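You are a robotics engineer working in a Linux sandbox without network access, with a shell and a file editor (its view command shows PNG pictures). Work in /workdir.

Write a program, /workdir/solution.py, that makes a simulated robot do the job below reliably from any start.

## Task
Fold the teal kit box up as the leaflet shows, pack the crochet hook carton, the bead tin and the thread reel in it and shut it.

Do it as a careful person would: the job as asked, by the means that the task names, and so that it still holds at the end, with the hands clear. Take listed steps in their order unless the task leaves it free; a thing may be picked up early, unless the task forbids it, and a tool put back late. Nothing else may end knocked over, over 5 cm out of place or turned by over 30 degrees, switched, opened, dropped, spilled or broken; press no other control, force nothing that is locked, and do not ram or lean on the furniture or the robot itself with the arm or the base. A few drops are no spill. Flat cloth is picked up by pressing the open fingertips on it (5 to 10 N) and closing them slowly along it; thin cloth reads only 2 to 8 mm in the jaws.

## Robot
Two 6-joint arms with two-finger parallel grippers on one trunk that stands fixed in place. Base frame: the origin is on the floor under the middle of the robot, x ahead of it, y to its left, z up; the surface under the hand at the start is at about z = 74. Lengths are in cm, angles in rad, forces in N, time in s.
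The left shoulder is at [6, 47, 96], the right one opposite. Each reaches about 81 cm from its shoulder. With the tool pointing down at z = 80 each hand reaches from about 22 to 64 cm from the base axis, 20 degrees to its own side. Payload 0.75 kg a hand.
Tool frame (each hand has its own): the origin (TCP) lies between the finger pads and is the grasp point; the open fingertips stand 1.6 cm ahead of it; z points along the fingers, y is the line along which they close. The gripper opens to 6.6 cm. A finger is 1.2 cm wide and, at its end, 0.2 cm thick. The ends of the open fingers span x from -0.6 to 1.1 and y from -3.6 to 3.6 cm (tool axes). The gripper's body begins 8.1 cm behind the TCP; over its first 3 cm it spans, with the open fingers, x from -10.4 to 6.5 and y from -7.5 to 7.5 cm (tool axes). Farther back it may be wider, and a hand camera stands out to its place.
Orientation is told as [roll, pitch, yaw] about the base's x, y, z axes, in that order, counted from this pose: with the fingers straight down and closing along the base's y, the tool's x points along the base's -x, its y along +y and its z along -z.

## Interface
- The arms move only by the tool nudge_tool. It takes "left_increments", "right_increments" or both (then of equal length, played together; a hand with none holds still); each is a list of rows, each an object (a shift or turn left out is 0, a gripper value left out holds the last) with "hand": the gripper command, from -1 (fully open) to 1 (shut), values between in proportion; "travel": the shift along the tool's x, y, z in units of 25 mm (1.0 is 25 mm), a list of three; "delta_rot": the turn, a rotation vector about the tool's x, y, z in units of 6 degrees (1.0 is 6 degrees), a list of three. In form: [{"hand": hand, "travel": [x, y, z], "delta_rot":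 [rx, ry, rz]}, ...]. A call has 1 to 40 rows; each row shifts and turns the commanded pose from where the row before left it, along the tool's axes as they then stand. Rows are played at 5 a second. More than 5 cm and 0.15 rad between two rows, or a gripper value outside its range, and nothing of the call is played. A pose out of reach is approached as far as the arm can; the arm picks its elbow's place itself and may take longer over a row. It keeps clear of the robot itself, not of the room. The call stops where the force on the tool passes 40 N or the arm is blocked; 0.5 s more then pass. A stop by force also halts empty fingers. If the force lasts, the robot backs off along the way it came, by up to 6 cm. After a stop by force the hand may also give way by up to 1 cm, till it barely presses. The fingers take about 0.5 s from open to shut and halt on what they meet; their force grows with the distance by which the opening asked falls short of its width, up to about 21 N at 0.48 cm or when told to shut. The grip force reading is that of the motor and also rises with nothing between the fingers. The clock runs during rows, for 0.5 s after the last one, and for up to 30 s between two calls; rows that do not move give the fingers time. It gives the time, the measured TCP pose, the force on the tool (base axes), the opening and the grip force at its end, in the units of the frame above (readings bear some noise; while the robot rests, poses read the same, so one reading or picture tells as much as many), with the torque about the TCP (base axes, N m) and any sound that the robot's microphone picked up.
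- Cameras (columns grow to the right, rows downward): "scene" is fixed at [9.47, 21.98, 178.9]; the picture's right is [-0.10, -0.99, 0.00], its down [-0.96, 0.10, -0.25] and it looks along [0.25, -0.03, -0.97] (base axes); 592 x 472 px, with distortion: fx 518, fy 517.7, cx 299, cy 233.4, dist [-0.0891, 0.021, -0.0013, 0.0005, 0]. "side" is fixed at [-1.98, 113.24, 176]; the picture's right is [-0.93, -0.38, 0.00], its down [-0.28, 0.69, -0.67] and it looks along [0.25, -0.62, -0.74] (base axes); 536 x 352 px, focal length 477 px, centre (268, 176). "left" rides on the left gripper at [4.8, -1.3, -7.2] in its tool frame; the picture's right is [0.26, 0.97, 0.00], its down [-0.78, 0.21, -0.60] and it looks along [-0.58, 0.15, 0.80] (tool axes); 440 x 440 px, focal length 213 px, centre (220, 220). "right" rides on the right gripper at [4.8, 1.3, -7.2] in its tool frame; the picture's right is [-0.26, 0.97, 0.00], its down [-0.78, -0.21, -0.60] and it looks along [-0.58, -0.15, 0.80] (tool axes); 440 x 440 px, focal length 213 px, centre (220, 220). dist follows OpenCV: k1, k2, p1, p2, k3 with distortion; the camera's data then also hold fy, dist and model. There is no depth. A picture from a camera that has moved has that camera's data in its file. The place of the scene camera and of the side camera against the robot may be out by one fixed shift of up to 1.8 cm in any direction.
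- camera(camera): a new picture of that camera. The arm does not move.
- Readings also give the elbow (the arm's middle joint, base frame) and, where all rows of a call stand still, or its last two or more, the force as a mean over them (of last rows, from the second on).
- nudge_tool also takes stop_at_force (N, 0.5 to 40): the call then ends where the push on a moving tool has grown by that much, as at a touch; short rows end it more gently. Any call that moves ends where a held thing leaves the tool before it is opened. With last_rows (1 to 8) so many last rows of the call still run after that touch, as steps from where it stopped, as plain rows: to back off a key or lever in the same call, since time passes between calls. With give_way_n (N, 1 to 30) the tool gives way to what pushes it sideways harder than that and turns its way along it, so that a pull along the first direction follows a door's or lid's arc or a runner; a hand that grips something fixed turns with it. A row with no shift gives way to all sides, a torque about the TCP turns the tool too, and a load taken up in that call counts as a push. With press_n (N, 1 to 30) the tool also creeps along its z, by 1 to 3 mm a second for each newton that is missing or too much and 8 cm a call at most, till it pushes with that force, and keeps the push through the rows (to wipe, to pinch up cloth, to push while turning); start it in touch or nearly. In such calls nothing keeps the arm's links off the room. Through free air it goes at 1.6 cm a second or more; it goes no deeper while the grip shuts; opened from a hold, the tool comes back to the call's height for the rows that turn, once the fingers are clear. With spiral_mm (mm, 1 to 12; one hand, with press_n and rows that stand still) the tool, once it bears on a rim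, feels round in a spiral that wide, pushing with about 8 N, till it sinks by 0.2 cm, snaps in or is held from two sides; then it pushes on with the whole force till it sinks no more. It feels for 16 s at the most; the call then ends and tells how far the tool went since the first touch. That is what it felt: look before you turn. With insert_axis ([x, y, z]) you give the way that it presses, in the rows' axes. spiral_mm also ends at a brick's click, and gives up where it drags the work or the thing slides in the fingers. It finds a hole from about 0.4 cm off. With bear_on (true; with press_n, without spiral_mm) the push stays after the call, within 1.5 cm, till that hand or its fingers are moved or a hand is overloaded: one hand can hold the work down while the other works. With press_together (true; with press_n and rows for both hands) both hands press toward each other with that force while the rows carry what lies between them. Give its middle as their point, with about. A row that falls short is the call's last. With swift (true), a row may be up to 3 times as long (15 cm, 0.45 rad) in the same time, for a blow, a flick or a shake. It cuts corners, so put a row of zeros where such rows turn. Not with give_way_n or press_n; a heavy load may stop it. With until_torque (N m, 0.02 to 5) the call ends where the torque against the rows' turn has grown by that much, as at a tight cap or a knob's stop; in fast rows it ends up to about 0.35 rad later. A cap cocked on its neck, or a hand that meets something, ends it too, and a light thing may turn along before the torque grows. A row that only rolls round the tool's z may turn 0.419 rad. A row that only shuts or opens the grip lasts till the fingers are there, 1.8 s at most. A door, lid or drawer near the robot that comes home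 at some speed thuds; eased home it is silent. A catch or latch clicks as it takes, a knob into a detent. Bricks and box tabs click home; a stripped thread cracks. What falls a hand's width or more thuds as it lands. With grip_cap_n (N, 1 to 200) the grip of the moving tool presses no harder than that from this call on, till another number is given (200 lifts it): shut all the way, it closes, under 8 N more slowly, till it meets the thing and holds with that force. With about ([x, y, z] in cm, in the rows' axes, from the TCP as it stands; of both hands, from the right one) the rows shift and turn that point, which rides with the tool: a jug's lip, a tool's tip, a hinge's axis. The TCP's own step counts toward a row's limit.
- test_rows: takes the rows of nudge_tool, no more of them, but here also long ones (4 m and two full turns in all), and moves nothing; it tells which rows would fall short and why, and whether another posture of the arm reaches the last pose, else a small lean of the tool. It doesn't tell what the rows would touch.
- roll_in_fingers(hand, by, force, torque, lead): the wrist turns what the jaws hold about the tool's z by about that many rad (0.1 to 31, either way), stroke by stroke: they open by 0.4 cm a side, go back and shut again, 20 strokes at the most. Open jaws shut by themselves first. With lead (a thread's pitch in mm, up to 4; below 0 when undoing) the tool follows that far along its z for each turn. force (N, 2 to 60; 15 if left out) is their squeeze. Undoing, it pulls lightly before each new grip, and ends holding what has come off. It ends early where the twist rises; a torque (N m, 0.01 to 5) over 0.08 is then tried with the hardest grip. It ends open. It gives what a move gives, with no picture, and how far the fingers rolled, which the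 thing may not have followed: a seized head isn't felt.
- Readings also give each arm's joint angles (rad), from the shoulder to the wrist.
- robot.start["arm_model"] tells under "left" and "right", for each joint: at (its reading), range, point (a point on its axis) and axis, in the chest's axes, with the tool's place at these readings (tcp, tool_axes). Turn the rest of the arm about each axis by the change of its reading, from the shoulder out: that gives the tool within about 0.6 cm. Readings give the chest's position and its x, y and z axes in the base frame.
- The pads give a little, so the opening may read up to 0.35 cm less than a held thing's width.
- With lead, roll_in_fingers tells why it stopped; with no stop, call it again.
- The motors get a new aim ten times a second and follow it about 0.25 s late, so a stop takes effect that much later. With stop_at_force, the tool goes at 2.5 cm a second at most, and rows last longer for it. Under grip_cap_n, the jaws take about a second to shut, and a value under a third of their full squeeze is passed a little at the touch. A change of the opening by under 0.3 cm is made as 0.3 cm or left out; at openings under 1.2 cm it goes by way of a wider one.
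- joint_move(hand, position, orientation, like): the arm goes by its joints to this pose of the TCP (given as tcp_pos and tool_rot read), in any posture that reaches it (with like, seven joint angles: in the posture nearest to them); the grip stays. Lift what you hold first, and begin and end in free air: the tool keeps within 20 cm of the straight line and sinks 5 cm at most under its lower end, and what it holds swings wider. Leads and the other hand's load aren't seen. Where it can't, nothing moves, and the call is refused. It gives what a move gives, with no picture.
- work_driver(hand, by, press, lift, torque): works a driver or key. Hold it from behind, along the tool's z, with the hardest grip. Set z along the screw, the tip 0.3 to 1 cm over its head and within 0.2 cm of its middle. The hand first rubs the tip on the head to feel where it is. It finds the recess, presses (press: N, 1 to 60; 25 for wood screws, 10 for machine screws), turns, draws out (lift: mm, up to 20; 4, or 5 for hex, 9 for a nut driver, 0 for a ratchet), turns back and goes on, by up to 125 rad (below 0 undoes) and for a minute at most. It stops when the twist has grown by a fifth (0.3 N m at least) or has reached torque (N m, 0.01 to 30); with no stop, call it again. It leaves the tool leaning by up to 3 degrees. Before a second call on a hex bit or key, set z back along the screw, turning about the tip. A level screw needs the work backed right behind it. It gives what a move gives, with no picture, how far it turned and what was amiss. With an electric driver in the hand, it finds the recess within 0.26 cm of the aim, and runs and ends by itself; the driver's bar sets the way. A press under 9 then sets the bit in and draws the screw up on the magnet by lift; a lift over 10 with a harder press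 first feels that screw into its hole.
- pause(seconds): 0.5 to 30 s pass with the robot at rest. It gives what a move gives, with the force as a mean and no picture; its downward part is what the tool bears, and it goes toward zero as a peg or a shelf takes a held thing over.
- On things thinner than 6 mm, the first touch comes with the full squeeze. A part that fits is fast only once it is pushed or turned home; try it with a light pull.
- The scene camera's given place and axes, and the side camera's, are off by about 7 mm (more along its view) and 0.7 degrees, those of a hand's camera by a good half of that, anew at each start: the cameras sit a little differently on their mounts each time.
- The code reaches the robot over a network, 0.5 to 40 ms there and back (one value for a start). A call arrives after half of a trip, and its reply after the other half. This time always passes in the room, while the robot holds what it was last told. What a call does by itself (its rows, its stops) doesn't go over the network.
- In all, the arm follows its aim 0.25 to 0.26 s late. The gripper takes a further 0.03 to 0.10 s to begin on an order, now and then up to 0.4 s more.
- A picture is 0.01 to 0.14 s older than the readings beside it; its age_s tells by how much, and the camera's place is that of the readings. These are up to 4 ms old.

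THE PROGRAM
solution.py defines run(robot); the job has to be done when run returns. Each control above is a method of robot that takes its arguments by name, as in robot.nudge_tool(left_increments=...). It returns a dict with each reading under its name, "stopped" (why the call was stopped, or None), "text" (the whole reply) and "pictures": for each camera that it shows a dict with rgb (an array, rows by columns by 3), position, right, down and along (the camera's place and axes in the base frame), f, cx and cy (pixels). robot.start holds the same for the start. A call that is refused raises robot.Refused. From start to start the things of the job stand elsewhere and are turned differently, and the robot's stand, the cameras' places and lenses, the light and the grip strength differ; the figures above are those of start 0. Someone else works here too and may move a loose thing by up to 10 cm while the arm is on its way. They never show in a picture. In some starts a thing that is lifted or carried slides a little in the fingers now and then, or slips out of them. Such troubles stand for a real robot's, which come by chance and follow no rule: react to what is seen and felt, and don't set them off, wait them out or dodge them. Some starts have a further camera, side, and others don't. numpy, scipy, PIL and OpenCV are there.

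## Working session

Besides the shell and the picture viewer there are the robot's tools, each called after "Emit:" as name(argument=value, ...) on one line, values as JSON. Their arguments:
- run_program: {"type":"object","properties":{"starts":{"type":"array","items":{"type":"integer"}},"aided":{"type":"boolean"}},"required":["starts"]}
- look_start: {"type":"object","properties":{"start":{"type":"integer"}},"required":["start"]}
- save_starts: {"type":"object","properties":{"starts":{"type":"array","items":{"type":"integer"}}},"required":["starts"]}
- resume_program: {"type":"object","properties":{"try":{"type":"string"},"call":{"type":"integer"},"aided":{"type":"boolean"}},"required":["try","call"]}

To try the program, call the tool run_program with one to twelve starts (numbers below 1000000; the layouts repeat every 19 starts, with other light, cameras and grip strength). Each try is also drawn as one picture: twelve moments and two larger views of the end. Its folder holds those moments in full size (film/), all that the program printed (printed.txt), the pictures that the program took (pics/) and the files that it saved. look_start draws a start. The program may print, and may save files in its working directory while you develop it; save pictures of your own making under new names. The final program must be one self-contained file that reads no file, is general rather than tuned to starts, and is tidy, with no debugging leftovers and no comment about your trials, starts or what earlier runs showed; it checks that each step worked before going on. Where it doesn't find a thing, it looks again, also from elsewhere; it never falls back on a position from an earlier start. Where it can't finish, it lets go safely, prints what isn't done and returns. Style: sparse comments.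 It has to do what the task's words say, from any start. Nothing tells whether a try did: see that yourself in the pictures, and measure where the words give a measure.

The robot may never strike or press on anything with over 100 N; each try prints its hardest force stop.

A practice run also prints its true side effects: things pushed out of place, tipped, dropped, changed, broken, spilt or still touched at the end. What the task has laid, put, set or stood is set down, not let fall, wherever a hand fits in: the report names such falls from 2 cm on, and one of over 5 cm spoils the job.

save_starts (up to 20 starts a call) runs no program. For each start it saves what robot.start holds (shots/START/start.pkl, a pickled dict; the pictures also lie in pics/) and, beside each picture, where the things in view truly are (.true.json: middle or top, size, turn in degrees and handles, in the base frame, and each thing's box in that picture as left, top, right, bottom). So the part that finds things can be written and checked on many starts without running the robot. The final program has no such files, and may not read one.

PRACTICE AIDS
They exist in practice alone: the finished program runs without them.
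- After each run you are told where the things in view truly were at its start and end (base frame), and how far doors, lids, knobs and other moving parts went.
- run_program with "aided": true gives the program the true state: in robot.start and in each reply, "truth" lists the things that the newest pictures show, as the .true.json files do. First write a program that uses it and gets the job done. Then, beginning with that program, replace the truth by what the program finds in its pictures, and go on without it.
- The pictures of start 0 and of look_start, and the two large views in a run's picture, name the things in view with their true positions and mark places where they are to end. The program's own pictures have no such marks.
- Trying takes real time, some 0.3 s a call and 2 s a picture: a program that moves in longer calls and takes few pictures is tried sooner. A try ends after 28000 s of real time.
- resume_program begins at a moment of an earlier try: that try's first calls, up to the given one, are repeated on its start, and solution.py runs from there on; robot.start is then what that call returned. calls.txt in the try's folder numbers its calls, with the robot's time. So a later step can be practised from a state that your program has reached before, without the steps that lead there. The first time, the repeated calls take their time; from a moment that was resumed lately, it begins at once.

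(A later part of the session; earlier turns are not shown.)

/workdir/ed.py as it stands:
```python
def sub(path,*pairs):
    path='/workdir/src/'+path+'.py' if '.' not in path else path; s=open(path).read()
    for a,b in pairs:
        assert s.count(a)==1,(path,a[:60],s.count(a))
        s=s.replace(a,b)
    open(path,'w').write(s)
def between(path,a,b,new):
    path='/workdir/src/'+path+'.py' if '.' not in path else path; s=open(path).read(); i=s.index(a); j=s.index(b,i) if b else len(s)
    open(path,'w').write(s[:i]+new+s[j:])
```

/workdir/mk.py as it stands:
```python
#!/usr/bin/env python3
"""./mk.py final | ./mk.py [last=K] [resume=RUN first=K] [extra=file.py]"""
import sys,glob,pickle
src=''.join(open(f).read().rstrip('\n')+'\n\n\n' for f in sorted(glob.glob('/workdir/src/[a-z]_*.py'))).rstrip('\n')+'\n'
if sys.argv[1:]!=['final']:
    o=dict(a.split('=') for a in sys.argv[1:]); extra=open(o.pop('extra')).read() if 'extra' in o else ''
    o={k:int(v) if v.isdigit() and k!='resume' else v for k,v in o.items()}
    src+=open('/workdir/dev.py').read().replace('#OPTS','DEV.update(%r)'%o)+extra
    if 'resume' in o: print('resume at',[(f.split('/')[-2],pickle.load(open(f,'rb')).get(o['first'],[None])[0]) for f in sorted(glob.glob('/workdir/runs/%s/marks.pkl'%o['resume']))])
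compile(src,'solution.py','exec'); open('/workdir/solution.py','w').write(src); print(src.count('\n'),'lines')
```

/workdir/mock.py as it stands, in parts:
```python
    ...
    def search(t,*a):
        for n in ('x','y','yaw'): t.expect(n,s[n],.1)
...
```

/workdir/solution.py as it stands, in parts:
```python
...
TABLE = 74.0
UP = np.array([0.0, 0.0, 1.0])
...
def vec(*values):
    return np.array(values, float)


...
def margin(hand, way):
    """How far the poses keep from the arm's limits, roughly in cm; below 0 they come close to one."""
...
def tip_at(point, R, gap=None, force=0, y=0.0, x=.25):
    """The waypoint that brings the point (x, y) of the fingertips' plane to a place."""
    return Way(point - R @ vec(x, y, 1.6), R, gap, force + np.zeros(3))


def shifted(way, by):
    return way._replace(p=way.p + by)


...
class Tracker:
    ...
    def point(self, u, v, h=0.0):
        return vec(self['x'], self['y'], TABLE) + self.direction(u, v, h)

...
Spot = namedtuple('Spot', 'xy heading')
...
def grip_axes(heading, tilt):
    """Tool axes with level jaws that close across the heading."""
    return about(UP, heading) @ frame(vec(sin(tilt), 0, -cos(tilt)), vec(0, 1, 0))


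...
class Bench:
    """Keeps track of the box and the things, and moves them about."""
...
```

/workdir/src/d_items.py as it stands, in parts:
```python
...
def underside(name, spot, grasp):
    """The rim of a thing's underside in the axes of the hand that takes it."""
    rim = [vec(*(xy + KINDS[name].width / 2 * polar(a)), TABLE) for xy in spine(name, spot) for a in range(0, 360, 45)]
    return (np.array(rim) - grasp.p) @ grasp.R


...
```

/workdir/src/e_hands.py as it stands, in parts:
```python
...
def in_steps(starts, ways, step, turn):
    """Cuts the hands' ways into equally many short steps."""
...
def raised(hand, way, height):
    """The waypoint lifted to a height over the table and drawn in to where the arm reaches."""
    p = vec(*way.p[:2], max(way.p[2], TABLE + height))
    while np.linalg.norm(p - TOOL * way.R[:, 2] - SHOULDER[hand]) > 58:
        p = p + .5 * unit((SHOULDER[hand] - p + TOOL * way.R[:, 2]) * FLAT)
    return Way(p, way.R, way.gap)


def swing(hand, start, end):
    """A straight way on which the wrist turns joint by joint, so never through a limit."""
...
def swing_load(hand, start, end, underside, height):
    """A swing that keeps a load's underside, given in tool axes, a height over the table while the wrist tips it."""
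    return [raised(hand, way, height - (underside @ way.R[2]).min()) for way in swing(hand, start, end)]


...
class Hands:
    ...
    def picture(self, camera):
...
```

```bash
cd /workdir && cat > t_ed.py <<'E'
from ed import sub
sub('src/e_hands.py',
('''    return [raised(hand, way, height - (underside @ way.R[2]).min()) for way in swing(hand, start, end)]
''','''    return [raised(hand, way, height - (underside @ way.R[2]).min()) for way in swing(hand, start, end)[:-1]] + [end]
'''))
E
PYTHONPATH=. python3 t_ed.py; ./mk.py final; cat > t_sw.py <<'E'
from solution import *
def low(taking,setting,here,there,h0,over=7.6):
    grasp=tip_at(vec(*here,TABLE+.55),taking); put=tip_at(vec(*there,TABLE+.55),setting)
    a,b=shifted(grasp,over*UP),shifted(put,over*UP)
    loc=underside('carton',Spot(vec(*here),h0),grasp)
    out=[]; W=swing_load('right',a,b,loc,over)
    for w in in_steps({'right':a},{'right':W},2,7)['right']:
        P=w.p+loc@w.R.T; k=P[:,2].argmin(); out.append((P[k,2]-TABLE,P[k,1]))
    return np.array(out),margin('right',W)
for tilt in (0,10,-10,20,-20,30,40):
  for h0 in (90,270):
    for h1 in (0,180):
        t,s=grip_axes(h0,tilt),grip_axes(h1,tilt)
        m=[margin('right',[tip_at(vec(51.2,-24.2,74.5),t)]),margin('right',[tip_at(vec(38.5,2.4,74.5),s)])]
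        if min(m)<-1: continue
        try: o,mm=low(t,s,(51.2,-24.2),(38.5,2.4),h0)
        except Setback: continue
        print(tilt,h0,h1,np.round(m,1),'lowest %.1f at y %.0f'%tuple(o[o[:,0].argmin()]),len(o),'margin %.1f'%mm)
E
python3 t_sw.py | head -20
cat > x_push.py <<'E'

_sl=swing_load
def swing_load(hand,start,end,load,height):
    way=_sl(hand,start,end,load,height)
    if SPY.job.box['front']>60:
        if not hasattr(SPY,'plan'):
            rs=np.random.RandomState(int(abs(SPY.start['left_tcp_pos'][0]*100+SPY.start['right_tcp_pos'][1]*1000)))
            SPY.plan=(rs.choice([0,0,1,2]),rs.uniform(.55,.95)); SPY.count=0
        SPY.count+=1
        if SPY.count-1==SPY.plan[0]:
            path=in_steps({hand:start},{hand:way},1,7)[hand]; n=int(len(path)*SPY.plan[1])
            SPY.trouble.append('%d PUSH %d %.2f'%(SPY.n,*SPY.plan))
            return [shifted(w,-3.6*UP) for w in path[:n]]+[path[n-1]]+path[n:]
    return way
_bhm=Bench.box_has_moved
def bhm(self):
    seen=deepcopy(self.box); seen.search(self.hands.picture('scene'),range(-20,21,4))
    d=np.linalg.norm(seen.point(0,0)-self.box.point(0,0)); t=np.linalg.norm(vec(*SPY.T['box']['centre'][:2])+SPY.bias[:2]-self.box.point(0,0)[:2]) if 'box' in SPY.T else -1
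    SPY.trouble.append('mv %.1f/%.1f'%(d,t)); return d>3
Bench.box_has_moved=bhm
E
./mk.py extra=x_push.py; timeout 500 python3 mock.py 3 2>&1 | tail -8 | cut -c1-250; rm -f log.pkl marks.pkl trace.txt looks.pkl
```

```text
1870 lines
10 90 0 [5.8 0. ] lowest 7.6 at y -5 16 margin -0.5
10 270 0 [5. 0.] lowest 7.6 at y -11 16 margin -0.5
-10 90 180 [4.8 0.3] lowest 7.6 at y -20 16 margin -0.2
-10 270 180 [5.7 0.3] lowest 7.6 at y -16 42 margin -0.2
20 90 0 [5.2 1.8] lowest 7.6 at y -6 18 margin 1.4
20 270 0 [3.1 1.8] lowest 7.6 at y -20 16 margin 1.4
-20 90 180 [2.8 2. ] lowest 7.6 at y -20 16 margin 1.6
-20 270 180 [5.1 2. ] lowest 7.6 at y -15 48 margin 1.6
30 90 0 [5.1 3.2] lowest 7.6 at y -7 22 margin 3.0
30 270 0 [1.  3.2] lowest 7.6 at y -17 15 margin 3.0
40 90 0 [5.7 3.5] lowest 7.6 at y -7 24 margin 3.5
40 270 0 [-1.   3.5] lowest 7.6 at y -26 15 margin 2.1
1994 lines
== start 3
rc(36 -20)>(51 -24)s0.1t0 rt(30 -11)>(34 -26)s0.1t0 rr(38 -9)>(58 -24)s0.0t10 rc(51 -24)>(38 2)s-0.5t20 rc(51 -24)>(38 2)s-0.5t20 rt(34 -26)>(35 -4)s-0.3t0 rt(34 -26)>(35 -4)s-0.3t0 rc(51 -24)>(38 2)s-0.5t20 rc(51 -24)>(38 2)s-0.5t20 rc(51 -24)>(38 2
0@0 1@36 2@67 3@145 4@156 5@159 6@190 7@235 8@251 9@350 10@392 11@409 calls 1062 8s
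mv 23.7/-1.0; 424 carry: the carton was not brought to its place; 435 PUSH 2 0.79; mv 23.7/-1.0; 441 carry: the carton was not brought to its place; mv 23.7/-1.0; 457 carry: the tin was not brought to its place; mv 23.7/-1.0; 473 carry: the tin was n
```

Emit:
run_program(starts=[113,114,115,116,117,118,119,120], aided=true)

```text
start 113: the program ran to its end; ended at 1100 s after 643 calls; force stops 4, the hardest at 40 N; side effects: none; picture: runs/074_start113/film.png
truly, at the start (base frame, cm): teal kit box middle [39.8, 16.4, 74.1], turned -24.0 degrees; crochet hook carton middle [32.7, -15.6, 74.8], turned 10.0 degrees; teal kit box inside top [39.8, 16.5, 74.2], turned -24.0 degrees; bead tin middle [30.2, -4.6, 74.9], turned -109.0 degrees; thread reel middle [43.8, -11.7, 74.9], turned -85.0 degrees; teal kit box front wall middle [35.2, 6.2, 74.1], turned to -0.0 degrees (shut 90.0, open 0.0); teal kit box left side middle [29.5, 21.0, 74.1], turned to -0.0 degrees (shut 90.0, open 0.0); teal kit box right side middle [50.1, 11.8, 74.1], turned to -0.0 degrees (shut 90.0, open 0.0); teal kit box back wall middle [44.3, 26.6, 74.1], turned to -0.0 degrees (shut 90.0, open 0.0); teal kit box wall top middle [34.1, 3.5, 74.1], turned to -0.0 degrees (shut 90.0, open 0.0); teal kit box left front ear middle [25.0, 10.8, 74.1], turned to -0.0 degrees (shut 90.0, open 0.0); teal kit box right front ear middle [45.6, 1.6, 74.1], turned to -0.0 degrees (shut 90.0, open 0.0); teal kit box inner wall middle [32.9, 0.9, 74.1], turned to -0.0 degrees (shut 90.0, open 0.0); teal kit box left back ear middle [34.0, 31.1, 74.1], turned to 0.0 degrees (shut 90.0, open 0.0); teal kit box right back ear middle [54.6, 22.0, 74.1], turned to 0.0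 degrees (shut 90.0, open 0.0); teal kit box lid middle [48.7, 36.5, 74.1], turned to 0.0 degrees (shut 90.0, open 0.0)
truly, at the end (base frame, cm): teal kit box middle [38.5, -1.1, 74.1], turned 0.0 degrees; crochet hook carton middle [38.7, 2.0, 75.0], turned 1.0 degrees; teal kit box inside top [38.5, -1.0, 74.2], turned 0.0 degrees; bead tin middle [35.2, -3.5, 75.1], turned -154.0 degrees; thread reel middle [42.4, -3.6, 75.1], turned -132.0 degrees; small bead cup middle [44.0, -68.5, 75.3], turned -90.0 degrees; teal kit box wall top middle [38.5, -9.4, 79.5], turned to 95.1 degrees (shut 90.0, open 0.0); teal kit box left front ear middle [32.9, -9.4, 76.8], turned to 89.6 degrees (shut 90.0, open 0.0); cone seat middle [40.0, -78.0, 75.1], turned -90.0 degrees; teal kit box front wall middle [38.5, -9.6, 76.8], turned to 89.5 degrees (shut 90.0, open 0.0); lime thread cone middle [49.0, -77.0, 79.9], turned -90.0 degrees; teal kit box inner wall middle [38.5, -9.1, 76.8], turned to 84.1 degrees (shut 90.0, open 0.0); teal kit box lid flap middle [38.5, -8.8, 77.0], turned to 86.9 degrees (shut 90.0, open 0.0); teal kit box left back ear middle [32.7, 7.1, 76.8], turned to 89.5 degrees (shut 90.0, open 0.0); teal kit box right front ear middle [44.2, -9.4, 76.8], turned to 89.6 degrees (shut 90.0, open 0.0); teal kit box back wall middle [38.5, 7.4, 76.8], turned to 87.8 degrees (shut 90.0, open 0.0)
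truly, parts that move: teal kit box front wall turns from 90 (shut) to 0 (open) degrees: -0 at the start, -0.2 to 90.6 on the way, 89.5 at the end; teal kit box left side turns from 90 (shut) to 0 (open) degrees: -0 at the start, -0 to 159.8 on the way, 89.8 at the end; teal kit box right side turns from 90 (shut) to 0 (open) degrees: -0 at the start, -0 to 156.3 on the way, 89.8 at the end; teal kit box back wall turns from 90 (shut) to 0 (open) degrees: -0 at the start, -10.6 to 90.5 on the way, 87.8 at the end; teal kit box wall top turns from 90 (shut) to 0 (open) degrees: -0 at the start, -0.5 to 96.2 on the way, 95.1 at the end; teal kit box left front ear turns from 90 (shut) to 0 (open) degrees: -0 at the start, -66.2 to 160.3 on the way, 89.6 at the end; teal kit box right front ear turns from 90 (shut) to 0 (open) degrees: -0 at the start, -56.4 to 157.8 on the way, 89.6 at the end; teal kit box inner wall turns from 90 (shut) to 0 (open) degrees: -0 at the start, -0.2 to 138.1 on the way, 84.1 at the end
0@0 1@35 2@66 3@210 4@256 5@259 6@299 7@337 8@353 9@456 10@506 11@531 12@610 calls 643 886s
mv 0.3/0.2; mv 0.3/0.2; 571 PUSH 2 0.93; mv 5.7/5.2; 576 carry: the reel was not brought to its place; mv 0.2/0.1
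fw=90 t=95 iw=84 bw=88 l=93 fl=87 ns=90 nw=93 nfe=90 nbe=90 fs=90 fw=93 ffe=90 fbe=90 box [38.5, -1.1, 74.1] 0.0 t0

start 114: the program ran to its end; ended at 1091 s after 629 calls; force stops 2, the hardest at 41 N; side effects: none; picture: runs/074_start114/film.png
truly, at the start (base frame, cm): teal kit box middle [35.4, 33.7, 74.1], turned 17.0 degrees; crochet hook carton middle [38.2, -11.5, 74.8], turned -20.0 degrees; teal kit box inside top [35.3, 33.8, 74.2], turned 17.0 degrees; bead tin middle [29.8, -0.2, 74.9], turned -77.0 degrees; thread reel middle [52.9, 10.4, 74.9], turned -125.0 degrees; teal kit box left side middle [24.6, 30.3, 74.1], turned to -0.0 degrees (shut 90.0, open 0.0); teal kit box front wall middle [38.7, 23.0, 74.1], turned to -0.0 degrees (shut 90.0, open 0.0); teal kit box left front ear middle [27.9, 19.7, 74.1], turned to -0.0 degrees (shut 90.0, open 0.0); teal kit box back wall middle [32.0, 44.4, 74.1], turned to -0.0 degrees (shut 90.0, open 0.0); teal kit box left back ear middle [21.3, 40.9, 74.1], turned to 0.0 degrees (shut 90.0, open 0.0); teal kit box wall top middle [39.6, 20.2, 74.1], turned to -0.0 degrees (shut 90.0, open 0.0); teal kit box right side middle [46.2, 37.1, 74.1], turned to -0.0 degrees (shut 90.0, open 0.0); teal kit box inner wall middle [40.4, 17.5, 74.1], turned to -0.0 degrees (shut 90.0, open 0.0); teal kit box right front ear middle [49.4, 26.4, 74.1], turned to -0.0 degrees (shut 90.0, open 0.0); teal kit box right back ear middle [42.8, 47.7, 74.1], turned to 0.0 degrees (shut 90.0, open 0.0); teal kit box lid middle [28.8, 54.7, 74.1], turned to 0.0 degrees (shut 90.0, open 0.0)
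truly, at the end (base frame, cm): teal kit box middle [39.3, -1.1, 74.1], turned -1.0 degrees; crochet hook carton middle [38.6, 2.2, 75.0], turned -2.0 degrees; teal kit box inside top [39.3, -0.9, 74.2], turned -1.0 degrees; bead tin middle [35.6, -3.7, 75.1], turned -126.0 degrees; thread reel middle [43.0, -3.1, 75.1], turned -147.0 degrees; small bead cup middle [44.0, -58.5, 75.3], turned -90.0 degrees; cone seat middle [40.0, -68.0, 75.1], turned -90.0 degrees; lime thread cone middle [49.0, -67.0, 79.9], turned -90.0 degrees; kit box leaflet middle [65.0, 41.2, 87.3], turned -90.0 degrees; cone seat middle [40.0, -77.0, 75.1], turned -90.0 degrees; teal kit box wall top middle [39.1, -9.3, 79.5], turned to 95.2 degrees (shut 90.0, open 0.0); teal kit box left front ear middle [33.5, -9.2, 76.8], turned to 89.6 degrees (shut 90.0, open 0.0); teal kit box front wall middle [39.1, -9.5, 76.8], turned to 89.5 degrees (shut 90.0, open 0.0); teal kit box left back ear middle [33.7, 7.3, 76.8], turned to 89.5 degrees (shut 90.0, open 0.0); teal kit box inner wall middle [39.1, -9.0, 76.8], turned to 84.0 degrees (shut 90.0, open 0.0); teal kit box lid flap middle [39.1, -8.7, 76.8], turned to 86.4 degrees (shut 90.0, open 0.0)
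truly, parts that move: teal kit box left side turns from 90 (shut) to 0 (open) degrees: -0 at the start, -0 to 151 on the way, 89.8 at the end; teal kit box front wall turns from 90 (shut) to 0 (open) degrees: -0 at the start, -0.2 to 90.6 on the way, 89.5 at the end; teal kit box left front ear turns from 90 (shut) to 0 (open) degrees: -0 at the start, -30.8 to 160.6 on the way, 89.6 at the end; teal kit box back wall turns from 90 (shut) to 0 (open) degrees: -0 at the start, -16.5 to 90.5 on the way, 87.8 at the end; teal kit box left back ear turns from 90 (shut) to 0 (open) degrees: 0 at the start, -30.7 to 91.7 on the way, 89.5 at the end; teal kit box wall top turns from 90 (shut) to 0 (open) degrees: -0 at the start, -0.5 to 96.3 on the way, 95.2 at the end; teal kit box right side turns from 90 (shut) to 0 (open) degrees: -0 at the start, -0 to 154.8 on the way, 89.8 at the end; teal kit box inner wall turns from 90 (shut) to 0 (open) degrees: -0 at the start, -0.1 to 137.1 on the way, 84 at the end
0@0 1@35 2@78 3@193 4@223 5@228 6@260 7@297 8@313 9@459 10@506 11@531 12@596 calls 629 874s
mv 0.3/0.6; mv 0.7/0.8; 571 PUSH 2 0.74; mv 2.7/2.0; mv 0.1/0.5
fw=90 t=95 iw=84 bw=88 l=94 fl=86 ns=90 nw=92 nfe=90 nbe=90 fs=90 fw=91 ffe=90 fbe=90 box [39.3, -1.1, 74.1] -1.0 t0

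start 115: the program ran to its end; ended at 1112 s after 658 calls; force stops 3, the hardest at 40 N; side effects: none; picture: runs/074_start115/film.png
truly, at the start (base frame, cm): teal kit box middle [35.8, 16.9, 74.1], turned 11.0 degrees; crochet hook carton middle [33.2, -21.2, 74.8], turned -4.0 degrees; teal kit box inside top [35.8, 17.0, 74.2], turned 11.0 degrees; bead tin middle [35.0, -11.1, 74.9], turned -81.0 degrees; thread reel middle [45.2, -8.0, 74.9], turned -93.0 degrees; teal kit box right side middle [46.9, 19.0, 74.1], turned to -0.0 degrees (shut 90.0, open 0.0); teal kit box back wall middle [33.7, 27.9, 74.1], turned to -0.0 degrees (shut 90.0, open 0.0); teal kit box front wall middle [37.9, 5.9, 74.1], turned to -0.0 degrees (shut 90.0, open 0.0); teal kit box left side middle [24.7, 14.8, 74.1], turned to -0.0 degrees (shut 90.0, open 0.0); teal kit box right back ear middle [44.8, 29.9, 74.1], turned to 0.0 degrees (shut 90.0, open 0.0); teal kit box wall top middle [38.4, 3.0, 74.1], turned to -0.0 degrees (shut 90.0, open 0.0); teal kit box right front ear middle [49.0, 8.0, 74.1], turned to -0.0 degrees (shut 90.0, open 0.0); teal kit box left back ear middle [22.7, 25.7, 74.1], turned to 0.0 degrees (shut 90.0, open 0.0); teal kit box inner wall middle [39.0, 0.2, 74.1], turned to -0.0 degrees (shut 90.0, open 0.0); teal kit box left front ear middle [26.8, 3.8, 74.1], turned to -0.0 degrees (shut 90.0, open 0.0); teal kit box lid middle [31.7, 38.5, 74.1], turned to 0.0 degrees (shut 90.0, open 0.0)
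truly, at the end (base frame, cm): teal kit box middle [38.5, -2.6, 74.1], turned 1.0 degrees; crochet hook carton middle [38.2, 0.8, 75.0], turned 1.0 degrees; teal kit box inside top [38.5, -2.5, 74.2], turned 1.0 degrees; bead tin middle [34.8, -4.6, 75.1], turned -100.0 degrees; thread reel middle [42.2, -4.6, 75.1], turned -68.0 degrees; small bead cup middle [44.0, -68.5, 75.3], turned -90.0 degrees; teal kit box wall top middle [38.6, -10.9, 79.5], turned to 95.0 degrees (shut 90.0, open 0.0); teal kit box left front ear middle [32.9, -11.0, 76.8], turned to 89.6 degrees (shut 90.0, open 0.0); teal kit box front wall middle [38.6, -11.1, 76.8], turned to 89.5 degrees (shut 90.0, open 0.0); teal kit box inner wall middle [38.6, -10.6, 76.8], turned to 84.2 degrees (shut 90.0, open 0.0); teal kit box lid flap middle [38.6, -10.3, 76.6], turned to 85.6 degrees (shut 90.0, open 0.0); cone seat middle [40.0, -78.0, 75.1], turned -90.0 degrees; lime thread cone middle [49.0, -77.0, 79.9], turned -90.0 degrees; teal kit box right front ear middle [44.3, -10.8, 76.8], turned to 89.6 degrees (shut 90.0, open 0.0); teal kit box left back ear middle [32.7, 5.5, 76.8], turned to 89.5 degrees (shut 90.0, open 0.0)
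truly, parts that move: teal kit box right side turns from 90 (shut) to 0 (open) degrees: -0 at the start, -0 to 156.1 on the way, 89.8 at the end; teal kit box back wall turns from 90 (shut) to 0 (open) degrees: -0 at the start, -11.9 to 90.5 on the way, 87.8 at the end; teal kit box front wall turns from 90 (shut) to 0 (open) degrees: -0 at the start, -0.2 to 90.6 on the way, 89.5 at the end; teal kit box left side turns from 90 (shut) to 0 (open) degrees: -0 at the start, -0 to 151.5 on the way, 89.8 at the end; teal kit box right back ear turns from 90 (shut) to 0 (open) degrees: 0 at the start, -52.9 to 90.7 on the way, 89.5 at the end; teal kit box wall top turns from 90 (shut) to 0 (open) degrees: -0 at the start, -0.1 to 96.2 on the way, 95 at the end; teal kit box right front ear turns from 90 (shut) to 0 (open) degrees: -0 at the start, -53 to 157.2 on the way, 89.6 at the end; teal kit box left back ear turns from 90 (shut) to 0 (open) degrees: 0 at the start, -34.2 to 90.6 on the way, 89.5 at the end
0@0 1@37 2@68 3@174 4@213 5@216 6@248 7@285 8@301 9@492 10@544 11@561 12@625 calls 658 880s
mv 0.1/0.1; 586 PUSH 1 0.86; 589 carry: the tin was not brought to its place; mv 0.4/0.1; mv 0.2/0.1
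fw=90 t=95 iw=84 bw=88 l=94 fl=86 ns=90 nw=94 nfe=90 nbe=90 fs=90 fw=91 ffe=90 fbe=90 box [38.5, -2.6, 74.1] 1.0 t0

start 116: the program ran to its end; ended at 1120 s after 647 calls; force stops 4, the hardest at 40 N; side effects: none; picture: runs/074_start116/film.png
truly, at the start (base frame, cm): teal kit box middle [46.5, 6.9, 74.1], turned -5.0 degrees; crochet hook carton middle [48.7, -27.4, 74.8], turned 29.0 degrees; teal kit box inside top [46.5, 7.0, 74.2], turned -5.0 degrees; bead tin middle [43.2, -17.1, 74.9], turned -57.0 degrees; thread reel middle [59.7, -13.8, 74.9], turned -64.0 degrees; teal kit box left side middle [35.2, 7.9, 74.1], turned to -0.0 degrees (shut 90.0, open 0.0); teal kit box left front ear middle [34.3, -3.2, 74.1], turned to -0.0 degrees (shut 90.0, open 0.0); teal kit box left back ear middle [36.2, 18.9, 74.1], turned to 0.0 degrees (shut 90.0, open 0.0); teal kit box front wall middle [45.6, -4.2, 74.1], turned to -0.0 degrees (shut 90.0, open 0.0); teal kit box back wall middle [47.5, 18.0, 74.1], turned to -0.0 degrees (shut 90.0, open 0.0); teal kit box wall top middle [45.3, -7.2, 74.1], turned to -0.0 degrees (shut 90.0, open 0.0); teal kit box inner wall middle [45.1, -10.0, 74.1], turned to -0.0 degrees (shut 90.0, open 0.0); teal kit box right side middle [57.8, 5.9, 74.1], turned to -0.0 degrees (shut 90.0, open 0.0); teal kit box left lid wing middle [38.1, 30.0, 74.1], turned to 0.0 degrees (shut 90.0, open 0.0); teal kit box right front ear middle [56.8, -5.2, 74.1], turned to -0.0 degrees (shut 90.0, open 0.0); teal kit box lid middle [48.4, 28.8, 74.1], turned to 0.0 degrees (shut 90.0, open 0.0)
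truly, at the end (base frame, cm): teal kit box middle [40.0, -0.6, 74.1], turned 0.0 degrees; crochet hook carton middle [39.9, 2.7, 75.0], turned 1.0 degrees; teal kit box inside top [40.0, -0.5, 74.2], turned 0.0 degrees; bead tin middle [36.3, -2.8, 75.1], turned -76.0 degrees; thread reel middle [43.9, -3.2, 75.1], turned -86.0 degrees; teal kit box wall top middle [40.0, -8.9, 79.5], turned to 94.9 degrees (shut 90.0, open 0.0); teal kit box left front ear middle [34.3, -8.8, 76.8], turned to 89.6 degrees (shut 90.0, open 0.0); teal kit box left back ear middle [34.3, 7.7, 76.8], turned to 89.5 degrees (shut 90.0, open 0.0); teal kit box front wall middle [40.0, -9.1, 76.8], turned to 89.5 degrees (shut 90.0, open 0.0); teal kit box inner wall middle [40.0, -8.6, 76.8], turned to 84.3 degrees (shut 90.0, open 0.0); teal kit box back wall middle [40.0, 8.0, 76.8], turned to 88.1 degrees (shut 90.0, open 0.0); teal kit box lid flap middle [40.0, -8.2, 76.6], turned to 85.9 degrees (shut 90.0, open 0.0); teal kit box right front ear middle [45.6, -8.8, 76.8], turned to 89.6 degrees (shut 90.0, open 0.0)
truly, parts that move: teal kit box left side turns from 90 (shut) to 0 (open) degrees: -0 at the start, -0 to 152.4 on the way, 89.8 at the end; teal kit box left front ear turns from 90 (shut) to 0 (open) degrees: -0 at the start, -40.9 to 160 on the way, 89.6 at the end; teal kit box left back ear turns from 90 (shut) to 0 (open) degrees: 0 at the start, -40.9 to 90.2 on the way, 89.5 at the end; teal kit box front wall turns from 90 (shut) to 0 (open) degrees: -0 at the start, -0.2 to 90.6 on the way, 89.5 at the end; teal kit box back wall turns from 90 (shut) to 0 (open) degrees: -0 at the start, -12.3 to 90.5 on the way, 88.1 at the end; teal kit box wall top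 turns from 90 (shut) to 0 (open) degrees: -0 at the start, -0.1 to 96.6 on the way, 94.9 at the end; teal kit box inner wall turns from 90 (shut) to 0 (open) degrees: -0 at the start, -0.1 to 129.6 on the way, 84.3 at the end; teal kit box right side turns from 90 (shut) to 0 (open) degrees: -0 at the start, -0 to 150.7 on the way, 89.8 at the end
0@0 1@36 2@67 3@166 4@202 5@205 6@236 7@273 8@289 9@467 10@517 11@534 12@614 calls 647 914s
544 PUSH 0 0.72; mv 7.0/6.8; 550 carry: the carton was not brought to its place; mv 0.2/0.2; mv 0.2/0.2; mv 0.2/0.3
fw=90 t=95 iw=84 bw=88 l=94 fl=86 ns=90 nw=92 nfe=90 nbe=90 fs=90 fw=96 ffe=90 fbe=90 box [40.0, -0.6, 74.1] 0.0 t0

start 117: the program ran to its end; ended at 1031 s after 614 calls; force stops 6, the hardest at 41 N; side effects: none; picture: runs/074_start117/film.png
truly, at the start (base frame, cm): teal kit box middle [38.4, 22.2, 74.1], turned 19.0 degrees; crochet hook carton middle [36.2, -20.3, 74.8], turned -15.0 degrees; teal kit box inside top [38.4, 22.3, 74.2], turned 19.0 degrees; bead tin middle [29.8, -10.9, 74.9], turned -96.0 degrees; thread reel middle [38.3, -8.7, 74.9], turned -57.0 degrees; teal kit box left side middle [27.7, 18.4, 74.1], turned to -0.0 degrees (shut 90.0, open 0.0); teal kit box left front ear middle [31.5, 7.9, 74.1], turned to -0.0 degrees (shut 90.0, open 0.0); teal kit box front wall middle [42.1, 11.6, 74.1], turned to -0.0 degrees (shut 90.0, open 0.0); teal kit box wall top middle [43.1, 8.9, 74.1], turned to -0.0 degrees (shut 90.0, open 0.0); teal kit box inner wall middle [44.1, 6.1, 74.1], turned to -0.0 degrees (shut 90.0, open 0.0); teal kit box left back ear middle [24.1, 28.9, 74.1], turned to 0.0 degrees (shut 90.0, open 0.0); teal kit box back wall middle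 [34.7, 32.7, 74.1], turned to -0.0 degrees (shut 90.0, open 0.0); teal kit box right side middle [49.1, 25.9, 74.1], turned to -0.0 degrees (shut 90.0, open 0.0); teal kit box right front ear middle [52.7, 15.4, 74.1], turned to -0.0 degrees (shut 90.0, open 0.0); teal kit box right back ear middle [45.3, 36.4, 74.1], turned to 0.0 degrees (shut 90.0, open 0.0); teal kit box left lid wing middle [21.2, 39.8, 74.1], turned to 0.0 degrees (shut 90.0, open 0.0)
truly, at the end (base frame, cm): teal kit box middle [38.9, -0.6, 74.1], turned 0.0 degrees; crochet hook carton middle [38.9, 2.4, 75.0], turned 0.0 degrees; teal kit box inside top [38.9, -0.5, 74.2], turned 0.0 degrees; bead tin middle [35.0, -3.1, 75.1], turned -120.0 degrees; thread reel middle [42.7, -3.5, 75.1], turned -124.0 degrees; small bead cup middle [44.0, -68.5, 75.3], turned -90.0 degrees; teal kit box wall top middle [38.9, -8.9, 79.5], turned to 95.0 degrees (shut 90.0, open 0.0); teal kit box left front ear middle [33.2, -8.9, 76.8], turned to 89.6 degrees (shut 90.0, open 0.0); cone seat middle [40.0, -78.0, 75.1], turned -90.0 degrees; teal kit box front wall middle [38.9, -9.1, 76.8], turned to 89.5 degrees (shut 90.0, open 0.0); teal kit box inner wall middle [38.9, -8.6, 76.8], turned to 84.2 degrees (shut 90.0, open 0.0); teal kit box lid flap middle [38.9, -8.3, 76.8], turned to 86.2 degrees (shut 90.0, open 0.0); teal kit box left back ear middle [33.1, 7.6, 76.8], turned to 89.5 degrees (shut 90.0, open 0.0); teal kit box back wall middle [38.9, 7.9, 76.8], turned to 87.9 degrees (shut 90.0, open 0.0); teal kit box right front ear middle [44.6, -8.9, 76.8], turned to 89.6 degrees (shut 90.0, open 0.0)
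truly, parts that move: teal kit box left side turns from 90 (shut) to 0 (open) degrees: -0 at the start, -0 to 154.4 on the way, 89.9 at the end; teal kit box left front ear turns from 90 (shut) to 0 (open) degrees: -0 at the start, -46.8 to 158.6 on the way, 89.6 at the end; teal kit box front wall turns from 90 (shut) to 0 (open) degrees: -0 at the start, -0.2 to 90.6 on the way, 89.5 at the end; teal kit box wall top turns from 90 (shut) to 0 (open) degrees: -0 at the start, -0.1 to 96.5 on the way, 95 at the end; teal kit box inner wall turns from 90 (shut) to 0 (open) degrees: -0 at the start, -0.1 to 133 on the way, 84.2 at the end; teal kit box left back ear turns from 90 (shut) to 0 (open) degrees: 0 at the start, -46.7 to 92.6 on the way, 89.5 at the end; teal kit box back wall turns from 90 (shut) to 0 (open) degrees: -0 at the start, -13.2 to 90.5 on the way, 87.9 at the end; teal kit box right side turns from 90 (shut) to 0 (open) degrees: -0 at the start, -0 to 154.7 on the way, 89.8 at the end
0@0 1@34 2@65 3@191 4@240 5@243 6@275 7@312 8@328 9@449 10@485 11@502 12@581 calls 614 813s
mv 0.1/0.1; 527 PUSH 1 0.82; mv 5.1/4.2; 532 carry: the tin was not brought to its place; mv 0.3/0.1; mv 0.3/0.1
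fw=90 t=95 iw=84 bw=88 l=94 fl=86 ns=90 nw=90 nfe=90 nbe=90 fs=90 fw=92 ffe=90 fbe=90 box [38.9, -0.6, 74.1] 0.0 t0

start 118: the program ran to its end; ended at 1140 s after 654 calls; force stops 1, the hardest at 40 N; side effects: none; picture: runs/074_start118/film.png
truly, at the start (base frame, cm): teal kit box middle [43.5, 23.8, 74.1], turned -20.0 degrees; crochet hook carton middle [39.6, -14.7, 74.8], turned 4.0 degrees; teal kit box inside top [43.6, 23.9, 74.2], turned -20.0 degrees; bead tin middle [33.0, -0.7, 74.9], turned -108.0 degrees; thread reel middle [46.8, -2.3, 74.9], turned -85.0 degrees; teal kit box left side middle [32.9, 27.7, 74.1], turned to -0.0 degrees (shut 90.0, open 0.0); teal kit box left back ear middle [36.7, 38.1, 74.1], turned to 0.0 degrees (shut 90.0, open 0.0); teal kit box back wall middle [47.3, 34.3, 74.1], turned to -0.0 degrees (shut 90.0, open 0.0); teal kit box left front ear middle [29.1, 17.2, 74.1], turned to -0.0 degrees (shut 90.0, open 0.0); teal kit box front wall middle [39.7, 13.3, 74.1], turned to -0.0 degrees (shut 90.0, open 0.0); teal kit box right side middle [54.2, 20.0, 74.1], turned to -0.0 degrees (shut 90.0, open 0.0); teal kit box wall top middle [38.7, 10.6, 74.1], turned to -0.0 degrees (shut 90.0, open 0.0); teal kit box right back ear middle [57.9, 30.4, 74.1], turned to 0.0 degrees (shut 90.0, open 0.0); teal kit box left lid wing middle [41.4, 48.4, 74.1], turned to 0.0 degrees (shut 90.0, open 0.0); teal kit box lid middle [51.0, 44.5, 74.1], turned to 0.0 degrees (shut 90.0, open 0.0); teal kit box inner wall middle [37.8, 7.8, 74.1], turned to -0.0 degrees (shut 90.0, open 0.0)
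truly, at the end (base frame, cm): teal kit box middle [38.7, -0.4, 74.1], turned 0.0 degrees; crochet hook carton middle [38.8, 2.4, 75.0], turned 1.0 degrees; teal kit box inside top [38.7, -0.3, 74.2], turned 0.0 degrees; bead tin middle [35.1, -2.6, 75.1], turned -129.0 degrees; thread reel middle [42.8, -2.8, 75.1], turned -152.0 degrees; cone seat middle [45.0, -73.0, 75.1], turned -90.0 degrees; teal kit box wall top middle [38.7, -8.7, 79.5], turned to 95.2 degrees (shut 90.0, open 0.0); teal kit box left front ear middle [33.1, -8.7, 76.8], turned to 89.6 degrees (shut 90.0, open 0.0); teal kit box front wall middle [38.7, -8.9, 76.8], turned to 89.5 degrees (shut 90.0, open 0.0); lime thread cone middle [54.0, -72.0, 79.9], turned -90.0 degrees; teal kit box inner wall middle [38.7, -8.4, 76.8], turned to 84.0 degrees (shut 90.0, open 0.0); teal kit box left back ear middle [32.9, 7.8, 76.8], turned to 89.5 degrees (shut 90.0, open 0.0); teal kit box lid flap middle [38.7, -8.1, 76.6], turned to 85.6 degrees (shut 90.0, open 0.0); teal kit box back wall middle [38.7, 8.1, 76.8], turned to 87.9 degrees (shut 90.0, open 0.0); teal kit box right front ear middle [44.4, -8.7, 76.8], turned to 89.6 degrees (shut 90.0, open 0.0)
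truly, parts that move: teal kit box left side turns from 90 (shut) to 0 (open) degrees: -0 at the start, -0 to 157.1 on the way, 89.9 at the end; teal kit box left back ear turns from 90 (shut) to 0 (open) degrees: 0 at the start, -56.7 to 92.6 on the way, 89.5 at the end; teal kit box back wall turns from 90 (shut) to 0 (open) degrees: -0 at the start, -7.7 to 90.5 on the way, 87.9 at the end; teal kit box left front ear turns from 90 (shut) to 0 (open) degrees: -0 at the start, -56.8 to 161 on the way, 89.6 at the end; teal kit box front wall turns from 90 (shut) to 0 (open) degrees: -0 at the start, -0.2 to 90.6 on the way, 89.5 at the end; teal kit box right side turns from 90 (shut) to 0 (open) degrees: -0 at the start, -0 to 153.6 on the way, 90 at the end; teal kit box wall top turns from 90 (shut) to 0 (open) degrees: -0 at the start, -0.6 to 96.8 on the way, 95.2 at the end; teal kit box right back ear turns from 90 (shut) to 0 (open) degrees: 0 at the start, -42.6 to 93.1 on the way, 90.3 at the end
0@0 1@37 2@68 3@205 4@248 5@251 6@290 7@327 8@343 9@471 10@524 11@541 12@621 calls 654 905s
551 PUSH 0 0.62; mv 6.0/5.4; 557 carry: the carton was not brought to its place; mv 0.3/0.1; mv 0.1/0.2; mv 0.3/0.2
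fw=90 t=95 iw=84 bw=88 l=94 fl=86 ns=90 nw=92 nfe=90 nbe=90 fs=90 fw=91 ffe=90 fbe=90 box [38.7, -0.4, 74.1] 0.0 t0

start 119: the program ran to its end; ended at 1126 s after 663 calls; force stops 3, the hardest at 40 N; side effects: none; picture: runs/074_start119/film.png
truly, at the start (base frame, cm): teal kit box middle [46.8, 6.6, 74.1], turned -1.0 degrees; crochet hook carton middle [41.3, -33.9, 74.8], turned -35.0 degrees; teal kit box inside top [46.8, 6.7, 74.2], turned -1.0 degrees; bead tin middle [33.6, -22.1, 74.9], turned -60.0 degrees; thread reel middle [55.9, -17.4, 74.9], turned -78.0 degrees; teal kit box left front ear middle [35.3, -4.3, 74.1], turned to -0.0 degrees (shut 90.0, open 0.0); teal kit box left side middle [35.5, 6.8, 74.1], turned to -0.0 degrees (shut 90.0, open 0.0); teal kit box left back ear middle [35.7, 17.9, 74.1], turned to 0.0 degrees (shut 90.0, open 0.0); teal kit box front wall middle [46.6, -4.6, 74.1], turned to -0.0 degrees (shut 90.0, open 0.0); teal kit box wall top middle [46.5, -7.5, 74.1], turned to -0.0 degrees (shut 90.0, open 0.0); teal kit box inner wall middle [46.4, -10.4, 74.1], turned to -0.0 degrees (shut 90.0, open 0.0); teal kit box back wall middle [47.0, 17.8, 74.1], turned to -0.0 degrees (shut 90.0, open 0.0); teal kit box left lid wing middle [36.8, 29.1, 74.1], turned to 0.0 degrees (shut 90.0, open 0.0); teal kit box right front ear middle [57.8, -4.8, 74.1], turned to -0.0 degrees (shut 90.0, open 0.0); teal kit box right side middle [58.1, 6.4, 74.1], turned to -0.0 degrees (shut 90.0, open 0.0); teal kit box lid middle [47.2, 28.6, 74.1], turned to 0.0 degrees (shut 90.0, open 0.0)
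truly, at the end (base frame, cm): teal kit box middle [39.1, 1.8, 74.1], turned 1.0 degrees; crochet hook carton middle [38.3, 5.0, 75.0], turned 2.0 degrees; teal kit box inside top [39.1, 2.0, 74.2], turned 1.0 degrees; bead tin middle [34.9, -0.1, 75.1], turned 33.0 degrees; thread reel middle [43.4, -0.2, 75.1], turned -9.0 degrees; teal kit box left back ear middle [33.2, 9.9, 76.8], turned to 89.5 degrees (shut 90.0, open 0.0); teal kit box back wall middle [38.9, 10.4, 76.8], turned to 87.9 degrees (shut 90.0, open 0.0); teal kit box wall top middle [39.3, -6.4, 79.5], turned to 95.1 degrees (shut 90.0, open 0.0); teal kit box left front ear middle [33.7, -6.5, 76.8], turned to 89.6 degrees (shut 90.0, open 0.0); teal kit box right back ear middle [44.7, 10.2, 76.8], turned to 89.5 degrees (shut 90.0, open 0.0); teal kit box front wall middle [39.4, -6.6, 76.8], turned to 89.5 degrees (shut 90.0, open 0.0); teal kit box inner wall middle [39.3, -6.1, 76.8], turned to 84.1 degrees (shut 90.0, open 0.0)
truly, parts that move: teal kit box left front ear turns from 90 (shut) to 0 (open) degrees: -0 at the start, -32.9 to 160.4 on the way, 89.6 at the end; teal kit box left side turns from 90 (shut) to 0 (open) degrees: -0 at the start, -0 to 151.5 on the way, 89.8 at the end; teal kit box left back ear turns from 90 (shut) to 0 (open) degrees: 0 at the start, -32.8 to 90.5 on the way, 89.5 at the end; teal kit box front wall turns from 90 (shut) to 0 (open) degrees: -0 at the start, -0.2 to 90.6 on the way, 89.5 at the end; teal kit box wall top turns from 90 (shut) to 0 (open) degrees: -0 at the start, -0.1 to 96.5 on the way, 95.1 at the end; teal kit box inner wall turns from 90 (shut) to 0 (open) degrees: -0 at the start, -0.3 to 128.6 on the way, 84.1 at the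 end; teal kit box back wall turns from 90 (shut) to 0 (open) degrees: -0 at the start, -11.9 to 90.5 on the way, 87.9 at the end; teal kit box left lid wing turns from 90 (shut) to 0 (open) degrees: 0 at the start, 0 to 154.3 on the way, 91.4 at the end
0@0 1@36 2@78 3@192 4@249 5@252 6@283 7@320 8@336 9@504 10@540 11@565 12@630 calls 663 872s
44 carry: the tin was not brought to its place; mv 0.2/0.1; mv 0.3/0.1; 605 PUSH 2 0.68; mv 2.8/2.8; mv 0.1/0.2
fw=90 t=95 iw=84 bw=88 l=94 fl=86 ns=90 nw=91 nfe=90 nbe=90 fs=90 fw=95 ffe=90 fbe=90 box [39.1, 1.8, 74.1] 1.0 t0

start 120: the program ran to its end; ended at 1198 s after 714 calls; force stops 2, the hardest at 42 N; side effects: none; picture: runs/074_start120/film.png
truly, at the start (base frame, cm): teal kit box middle [38.8, 19.3, 74.1], turned -35.0 degrees; crochet hook carton middle [39.6, -18.6, 74.8], turned -3.0 degrees; teal kit box inside top [38.8, 19.4, 74.2], turned -35.0 degrees; bead tin middle [29.3, -2.3, 74.9], turned -103.0 degrees; thread reel middle [38.6, -4.8, 74.9], turned -60.0 degrees; teal kit box left side middle [29.5, 25.7, 74.1], turned to -0.0 degrees (shut 90.0, open 0.0); teal kit box inner wall middle [29.1, 5.3, 74.1], turned to -0.0 degrees (shut 90.0, open 0.0); teal kit box back wall middle [45.2, 28.4, 74.1], turned to -0.0 degrees (shut 90.0, open 0.0); teal kit box left back ear middle [35.9, 34.8, 74.1], turned to 0.0 degrees (shut 90.0, open 0.0); teal kit box front wall middle [32.4, 10.1, 74.1], turned to -0.0 degrees (shut 90.0, open 0.0); teal kit box left front ear middle [23.2, 16.6, 74.1], turned to -0.0 degrees (shut 90.0, open 0.0); teal kit box wall top middle [30.7, 7.7, 74.1], turned to -0.0 degrees (shut 90.0, open 0.0); teal kit box right side middle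 [48.1, 12.8, 74.1], turned to -0.0 degrees (shut 90.0, open 0.0); teal kit box right front ear middle [41.7, 3.7, 74.1], turned to -0.0 degrees (shut 90.0, open 0.0); teal kit box right back ear middle [54.4, 21.9, 74.1], turned to 0.0 degrees (shut 90.0, open 0.0); teal kit box lid middle [51.3, 37.3, 74.1], turned to 0.0 degrees (shut 90.0, open 0.0)
truly, at the end (base frame, cm): teal kit box middle [38.5, -1.2, 74.1], turned 0.0 degrees; crochet hook carton middle [38.0, 2.0, 75.0], turned 1.0 degrees; teal kit box inside top [38.5, -1.0, 74.2], turned 0.0 degrees; bead tin middle [34.8, -3.5, 75.1], turned -148.0 degrees; thread reel middle [42.2, -3.7, 75.1], turned -37.0 degrees; small bead cup middle [49.0, -68.5, 75.3], turned -90.0 degrees; teal kit box wall top middle [38.6, -9.4, 79.5], turned to 94.9 degrees (shut 90.0, open 0.0); teal kit box left front ear middle [32.9, -9.4, 76.8], turned to 89.6 degrees (shut 90.0, open 0.0); teal kit box front wall middle [38.6, -9.6, 76.8], turned to 89.5 degrees (shut 90.0, open 0.0); teal kit box inner wall middle [38.6, -9.1, 76.8], turned to 84.3 degrees (shut 90.0, open 0.0); teal kit box lid flap middle [38.6, -8.8, 76.8], turned to 86.5 degrees (shut 90.0, open 0.0); cone seat middle [45.0, -78.0, 75.1], turned -90.0 degrees; teal kit box left back ear middle [32.8, 7.1, 76.8], turned to 89.5 degrees (shut 90.0, open 0.0); teal kit box back wall middle [38.5, 7.4, 76.8], turned to 87.8 degrees (shut 90.0, open 0.0); teal kit box right front ear middle [44.3, -9.4, 76.8], turned to 89.6 degrees (shut 90.0, open 0.0); lime thread cone middle [54.0, -77.0, 79.9], turned -90.0 degrees
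truly, parts that move: teal kit box left side turns from 90 (shut) to 0 (open) degrees: -0 at the start, -0 to 156.5 on the way, 89.9 at the end; teal kit box inner wall turns from 90 (shut) to 0 (open) degrees: -0 at the start, -0.1 to 136.6 on the way, 84.3 at the end; teal kit box back wall turns from 90 (shut) to 0 (open) degrees: -0 at the start, -13.6 to 90.5 on the way, 87.8 at the end; teal kit box left back ear turns from 90 (shut) to 0 (open) degrees: 0 at the start, -55 to 92.8 on the way, 89.5 at the end; teal kit box front wall turns from 90 (shut) to 0 (open) degrees: -0 at the start, -0.2 to 90.6 on the way, 89.5 at the end; teal kit box left front ear turns from 90 (shut) to 0 (open) degrees: -0 at the start, -55.1 to 157.7 on the way, 89.6 at the end; teal kit box wall top turns from 90 (shut) to 0 (open) degrees: -0 at the start, -0.3 to 96.2 on the way, 94.9 at the end; teal kit box right side turns from 90 (shut) to 0 (open) degrees: -0 at the start, -0 to 154.8 on the way, 89.7 at the end
0@0 1@35 2@66 3@210 4@244 5@247 6@286 7@324 8@340 9@541 10@577 11@602 12@681 calls 714 943s
mv 0.1/0.3; 627 PUSH 1 0.89; mv 7.2/5.9; 632 carry: the tin was not brought to its place; mv 0.2/0.3; mv 0.4/0.2
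fw=90 t=95 iw=84 bw=88 l=93 fl=86 ns=90 nw=93 nfe=90 nbe=90 fs=90 fw=92 ffe=90 fbe=90 box [38.5, -1.2, 74.1] 0.0 t0
```

```bash
cd /workdir && grep -n "def box_has_moved" -A32 src/f_bench.py | cut -c1-150
```

```text
239:    def box_has_moved(self):
240-        seen = deepcopy(self.box)
241-        seen.search(self.hands.picture('scene'), range(-20, 21, 4))
242-        return np.linalg.norm(seen.point(0, 0) - self.box.point(0, 0)) > 3
243-
244-    def carry(self, hand, name, there, in_box=False):
245-        """Takes a thing where it is seen to be and sets it down at a spot."""
246-        hands, width = self.hands, KINDS[name].width
247-        self.set_down.discard(name)
248-        hands.stow('left' if hand == 'right' else 'right')
249-        self.look_closely(hand, name)
250-        here = self.things[name]
251-        score, taking, setting = self.grip(hand, name, there)
252-        if score < -5:
253-            raise Setback(f'the {hand} hand cannot take the {name}')
254-        over = 7.6 if self.box['near side'] > 20 and (in_box or here.xy[1] > self.box['y'] - 15) else 3.5
255-        grasp = tip_at(vec(*here.xy, TABLE + .55), taking, min(OPEN, width + 2))
256-        hands.travel(hand, shifted(grasp, 3 * UP))
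257-        hands.move(hand, grasp, step=1)
258-        hands.move(hand, grasp._replace(gap=0), cap=12)
259-        grasp, gripped = grasp._replace(gap=None), hands.gap(hand)
260-        put = tip_at(vec(*there.xy, hands.tip(hand)[2] + CARD * in_box - .1), setting)
261-        lifted, above, load = shifted(grasp, over * UP), shifted(put, over * UP), underside(name, here, grasp)
262-
263-        def held():
264-            return hands.gap(hand) > gripped - .6 and any(abs(gripped - across + .1) < .45 for across in (width, THICKNESS))
265-
266-        def bring():
267-            if not hands.move(hand, lifted, *swing_load(hand, lifted, above, load, over), turn=7, tries=1):
268-                return False
269-            if not held() or in_box and self.box_has_moved():
270-                return False
271-            low = shifted(put, 2.5 * UP)
```

```bash
cd /workdir && ls src && wc -l src/*.py && grep -n "box_has_moved\|swing_load\|underside" src/*.py | cut -c1-160
```

```text
a_geom.py
b_model.py
c_track.py
d_items.py
e_hands.py
f_bench.py
g_fold.py
h_job.py
  164 src/a_geom.py
  188 src/b_model.py
  254 src/c_track.py
  103 src/d_items.py
  216 src/e_hands.py
  354 src/f_bench.py
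  462 src/g_fold.py
  121 src/h_job.py
 1862 total
src/d_items.py:41:def underside(name, spot, grasp):
src/d_items.py:42:    """The rim of a thing's underside in the axes of the hand that takes it."""
src/d_items.py:58:    """Points on the outside of the fingers and on the underside of the gripper, in tool axes."""
src/e_hands.py:52:def swing_load(hand, start, end, underside, height):
src/e_hands.py:53:    """A swing that keeps a load's underside, given in tool axes, a height over the table while the wrist tips it."""
src/e_hands.py:54:    return [raised(hand, way, height - (underside @ way.R[2]).min()) for way in swing(hand, start, end)[:-1]] + [end]
src/f_bench.py:239:    def box_has_moved(self):
src/f_bench.py:261:        lifted, above, load = shifted(grasp, over * UP), shifted(put, over * UP), underside(name, here, grasp)
src/f_bench.py:267:            if not hands.move(hand, lifted, *swing_load(hand, lifted, above, load, over), turn=7, tries=1):
src/f_bench.py:269:            if not held() or in_box and self.box_has_moved():
src/f_bench.py:281:            hands.move(hand, high, *swing_load(hand, high, lifted, load, over), grasp, step=1.5)
```

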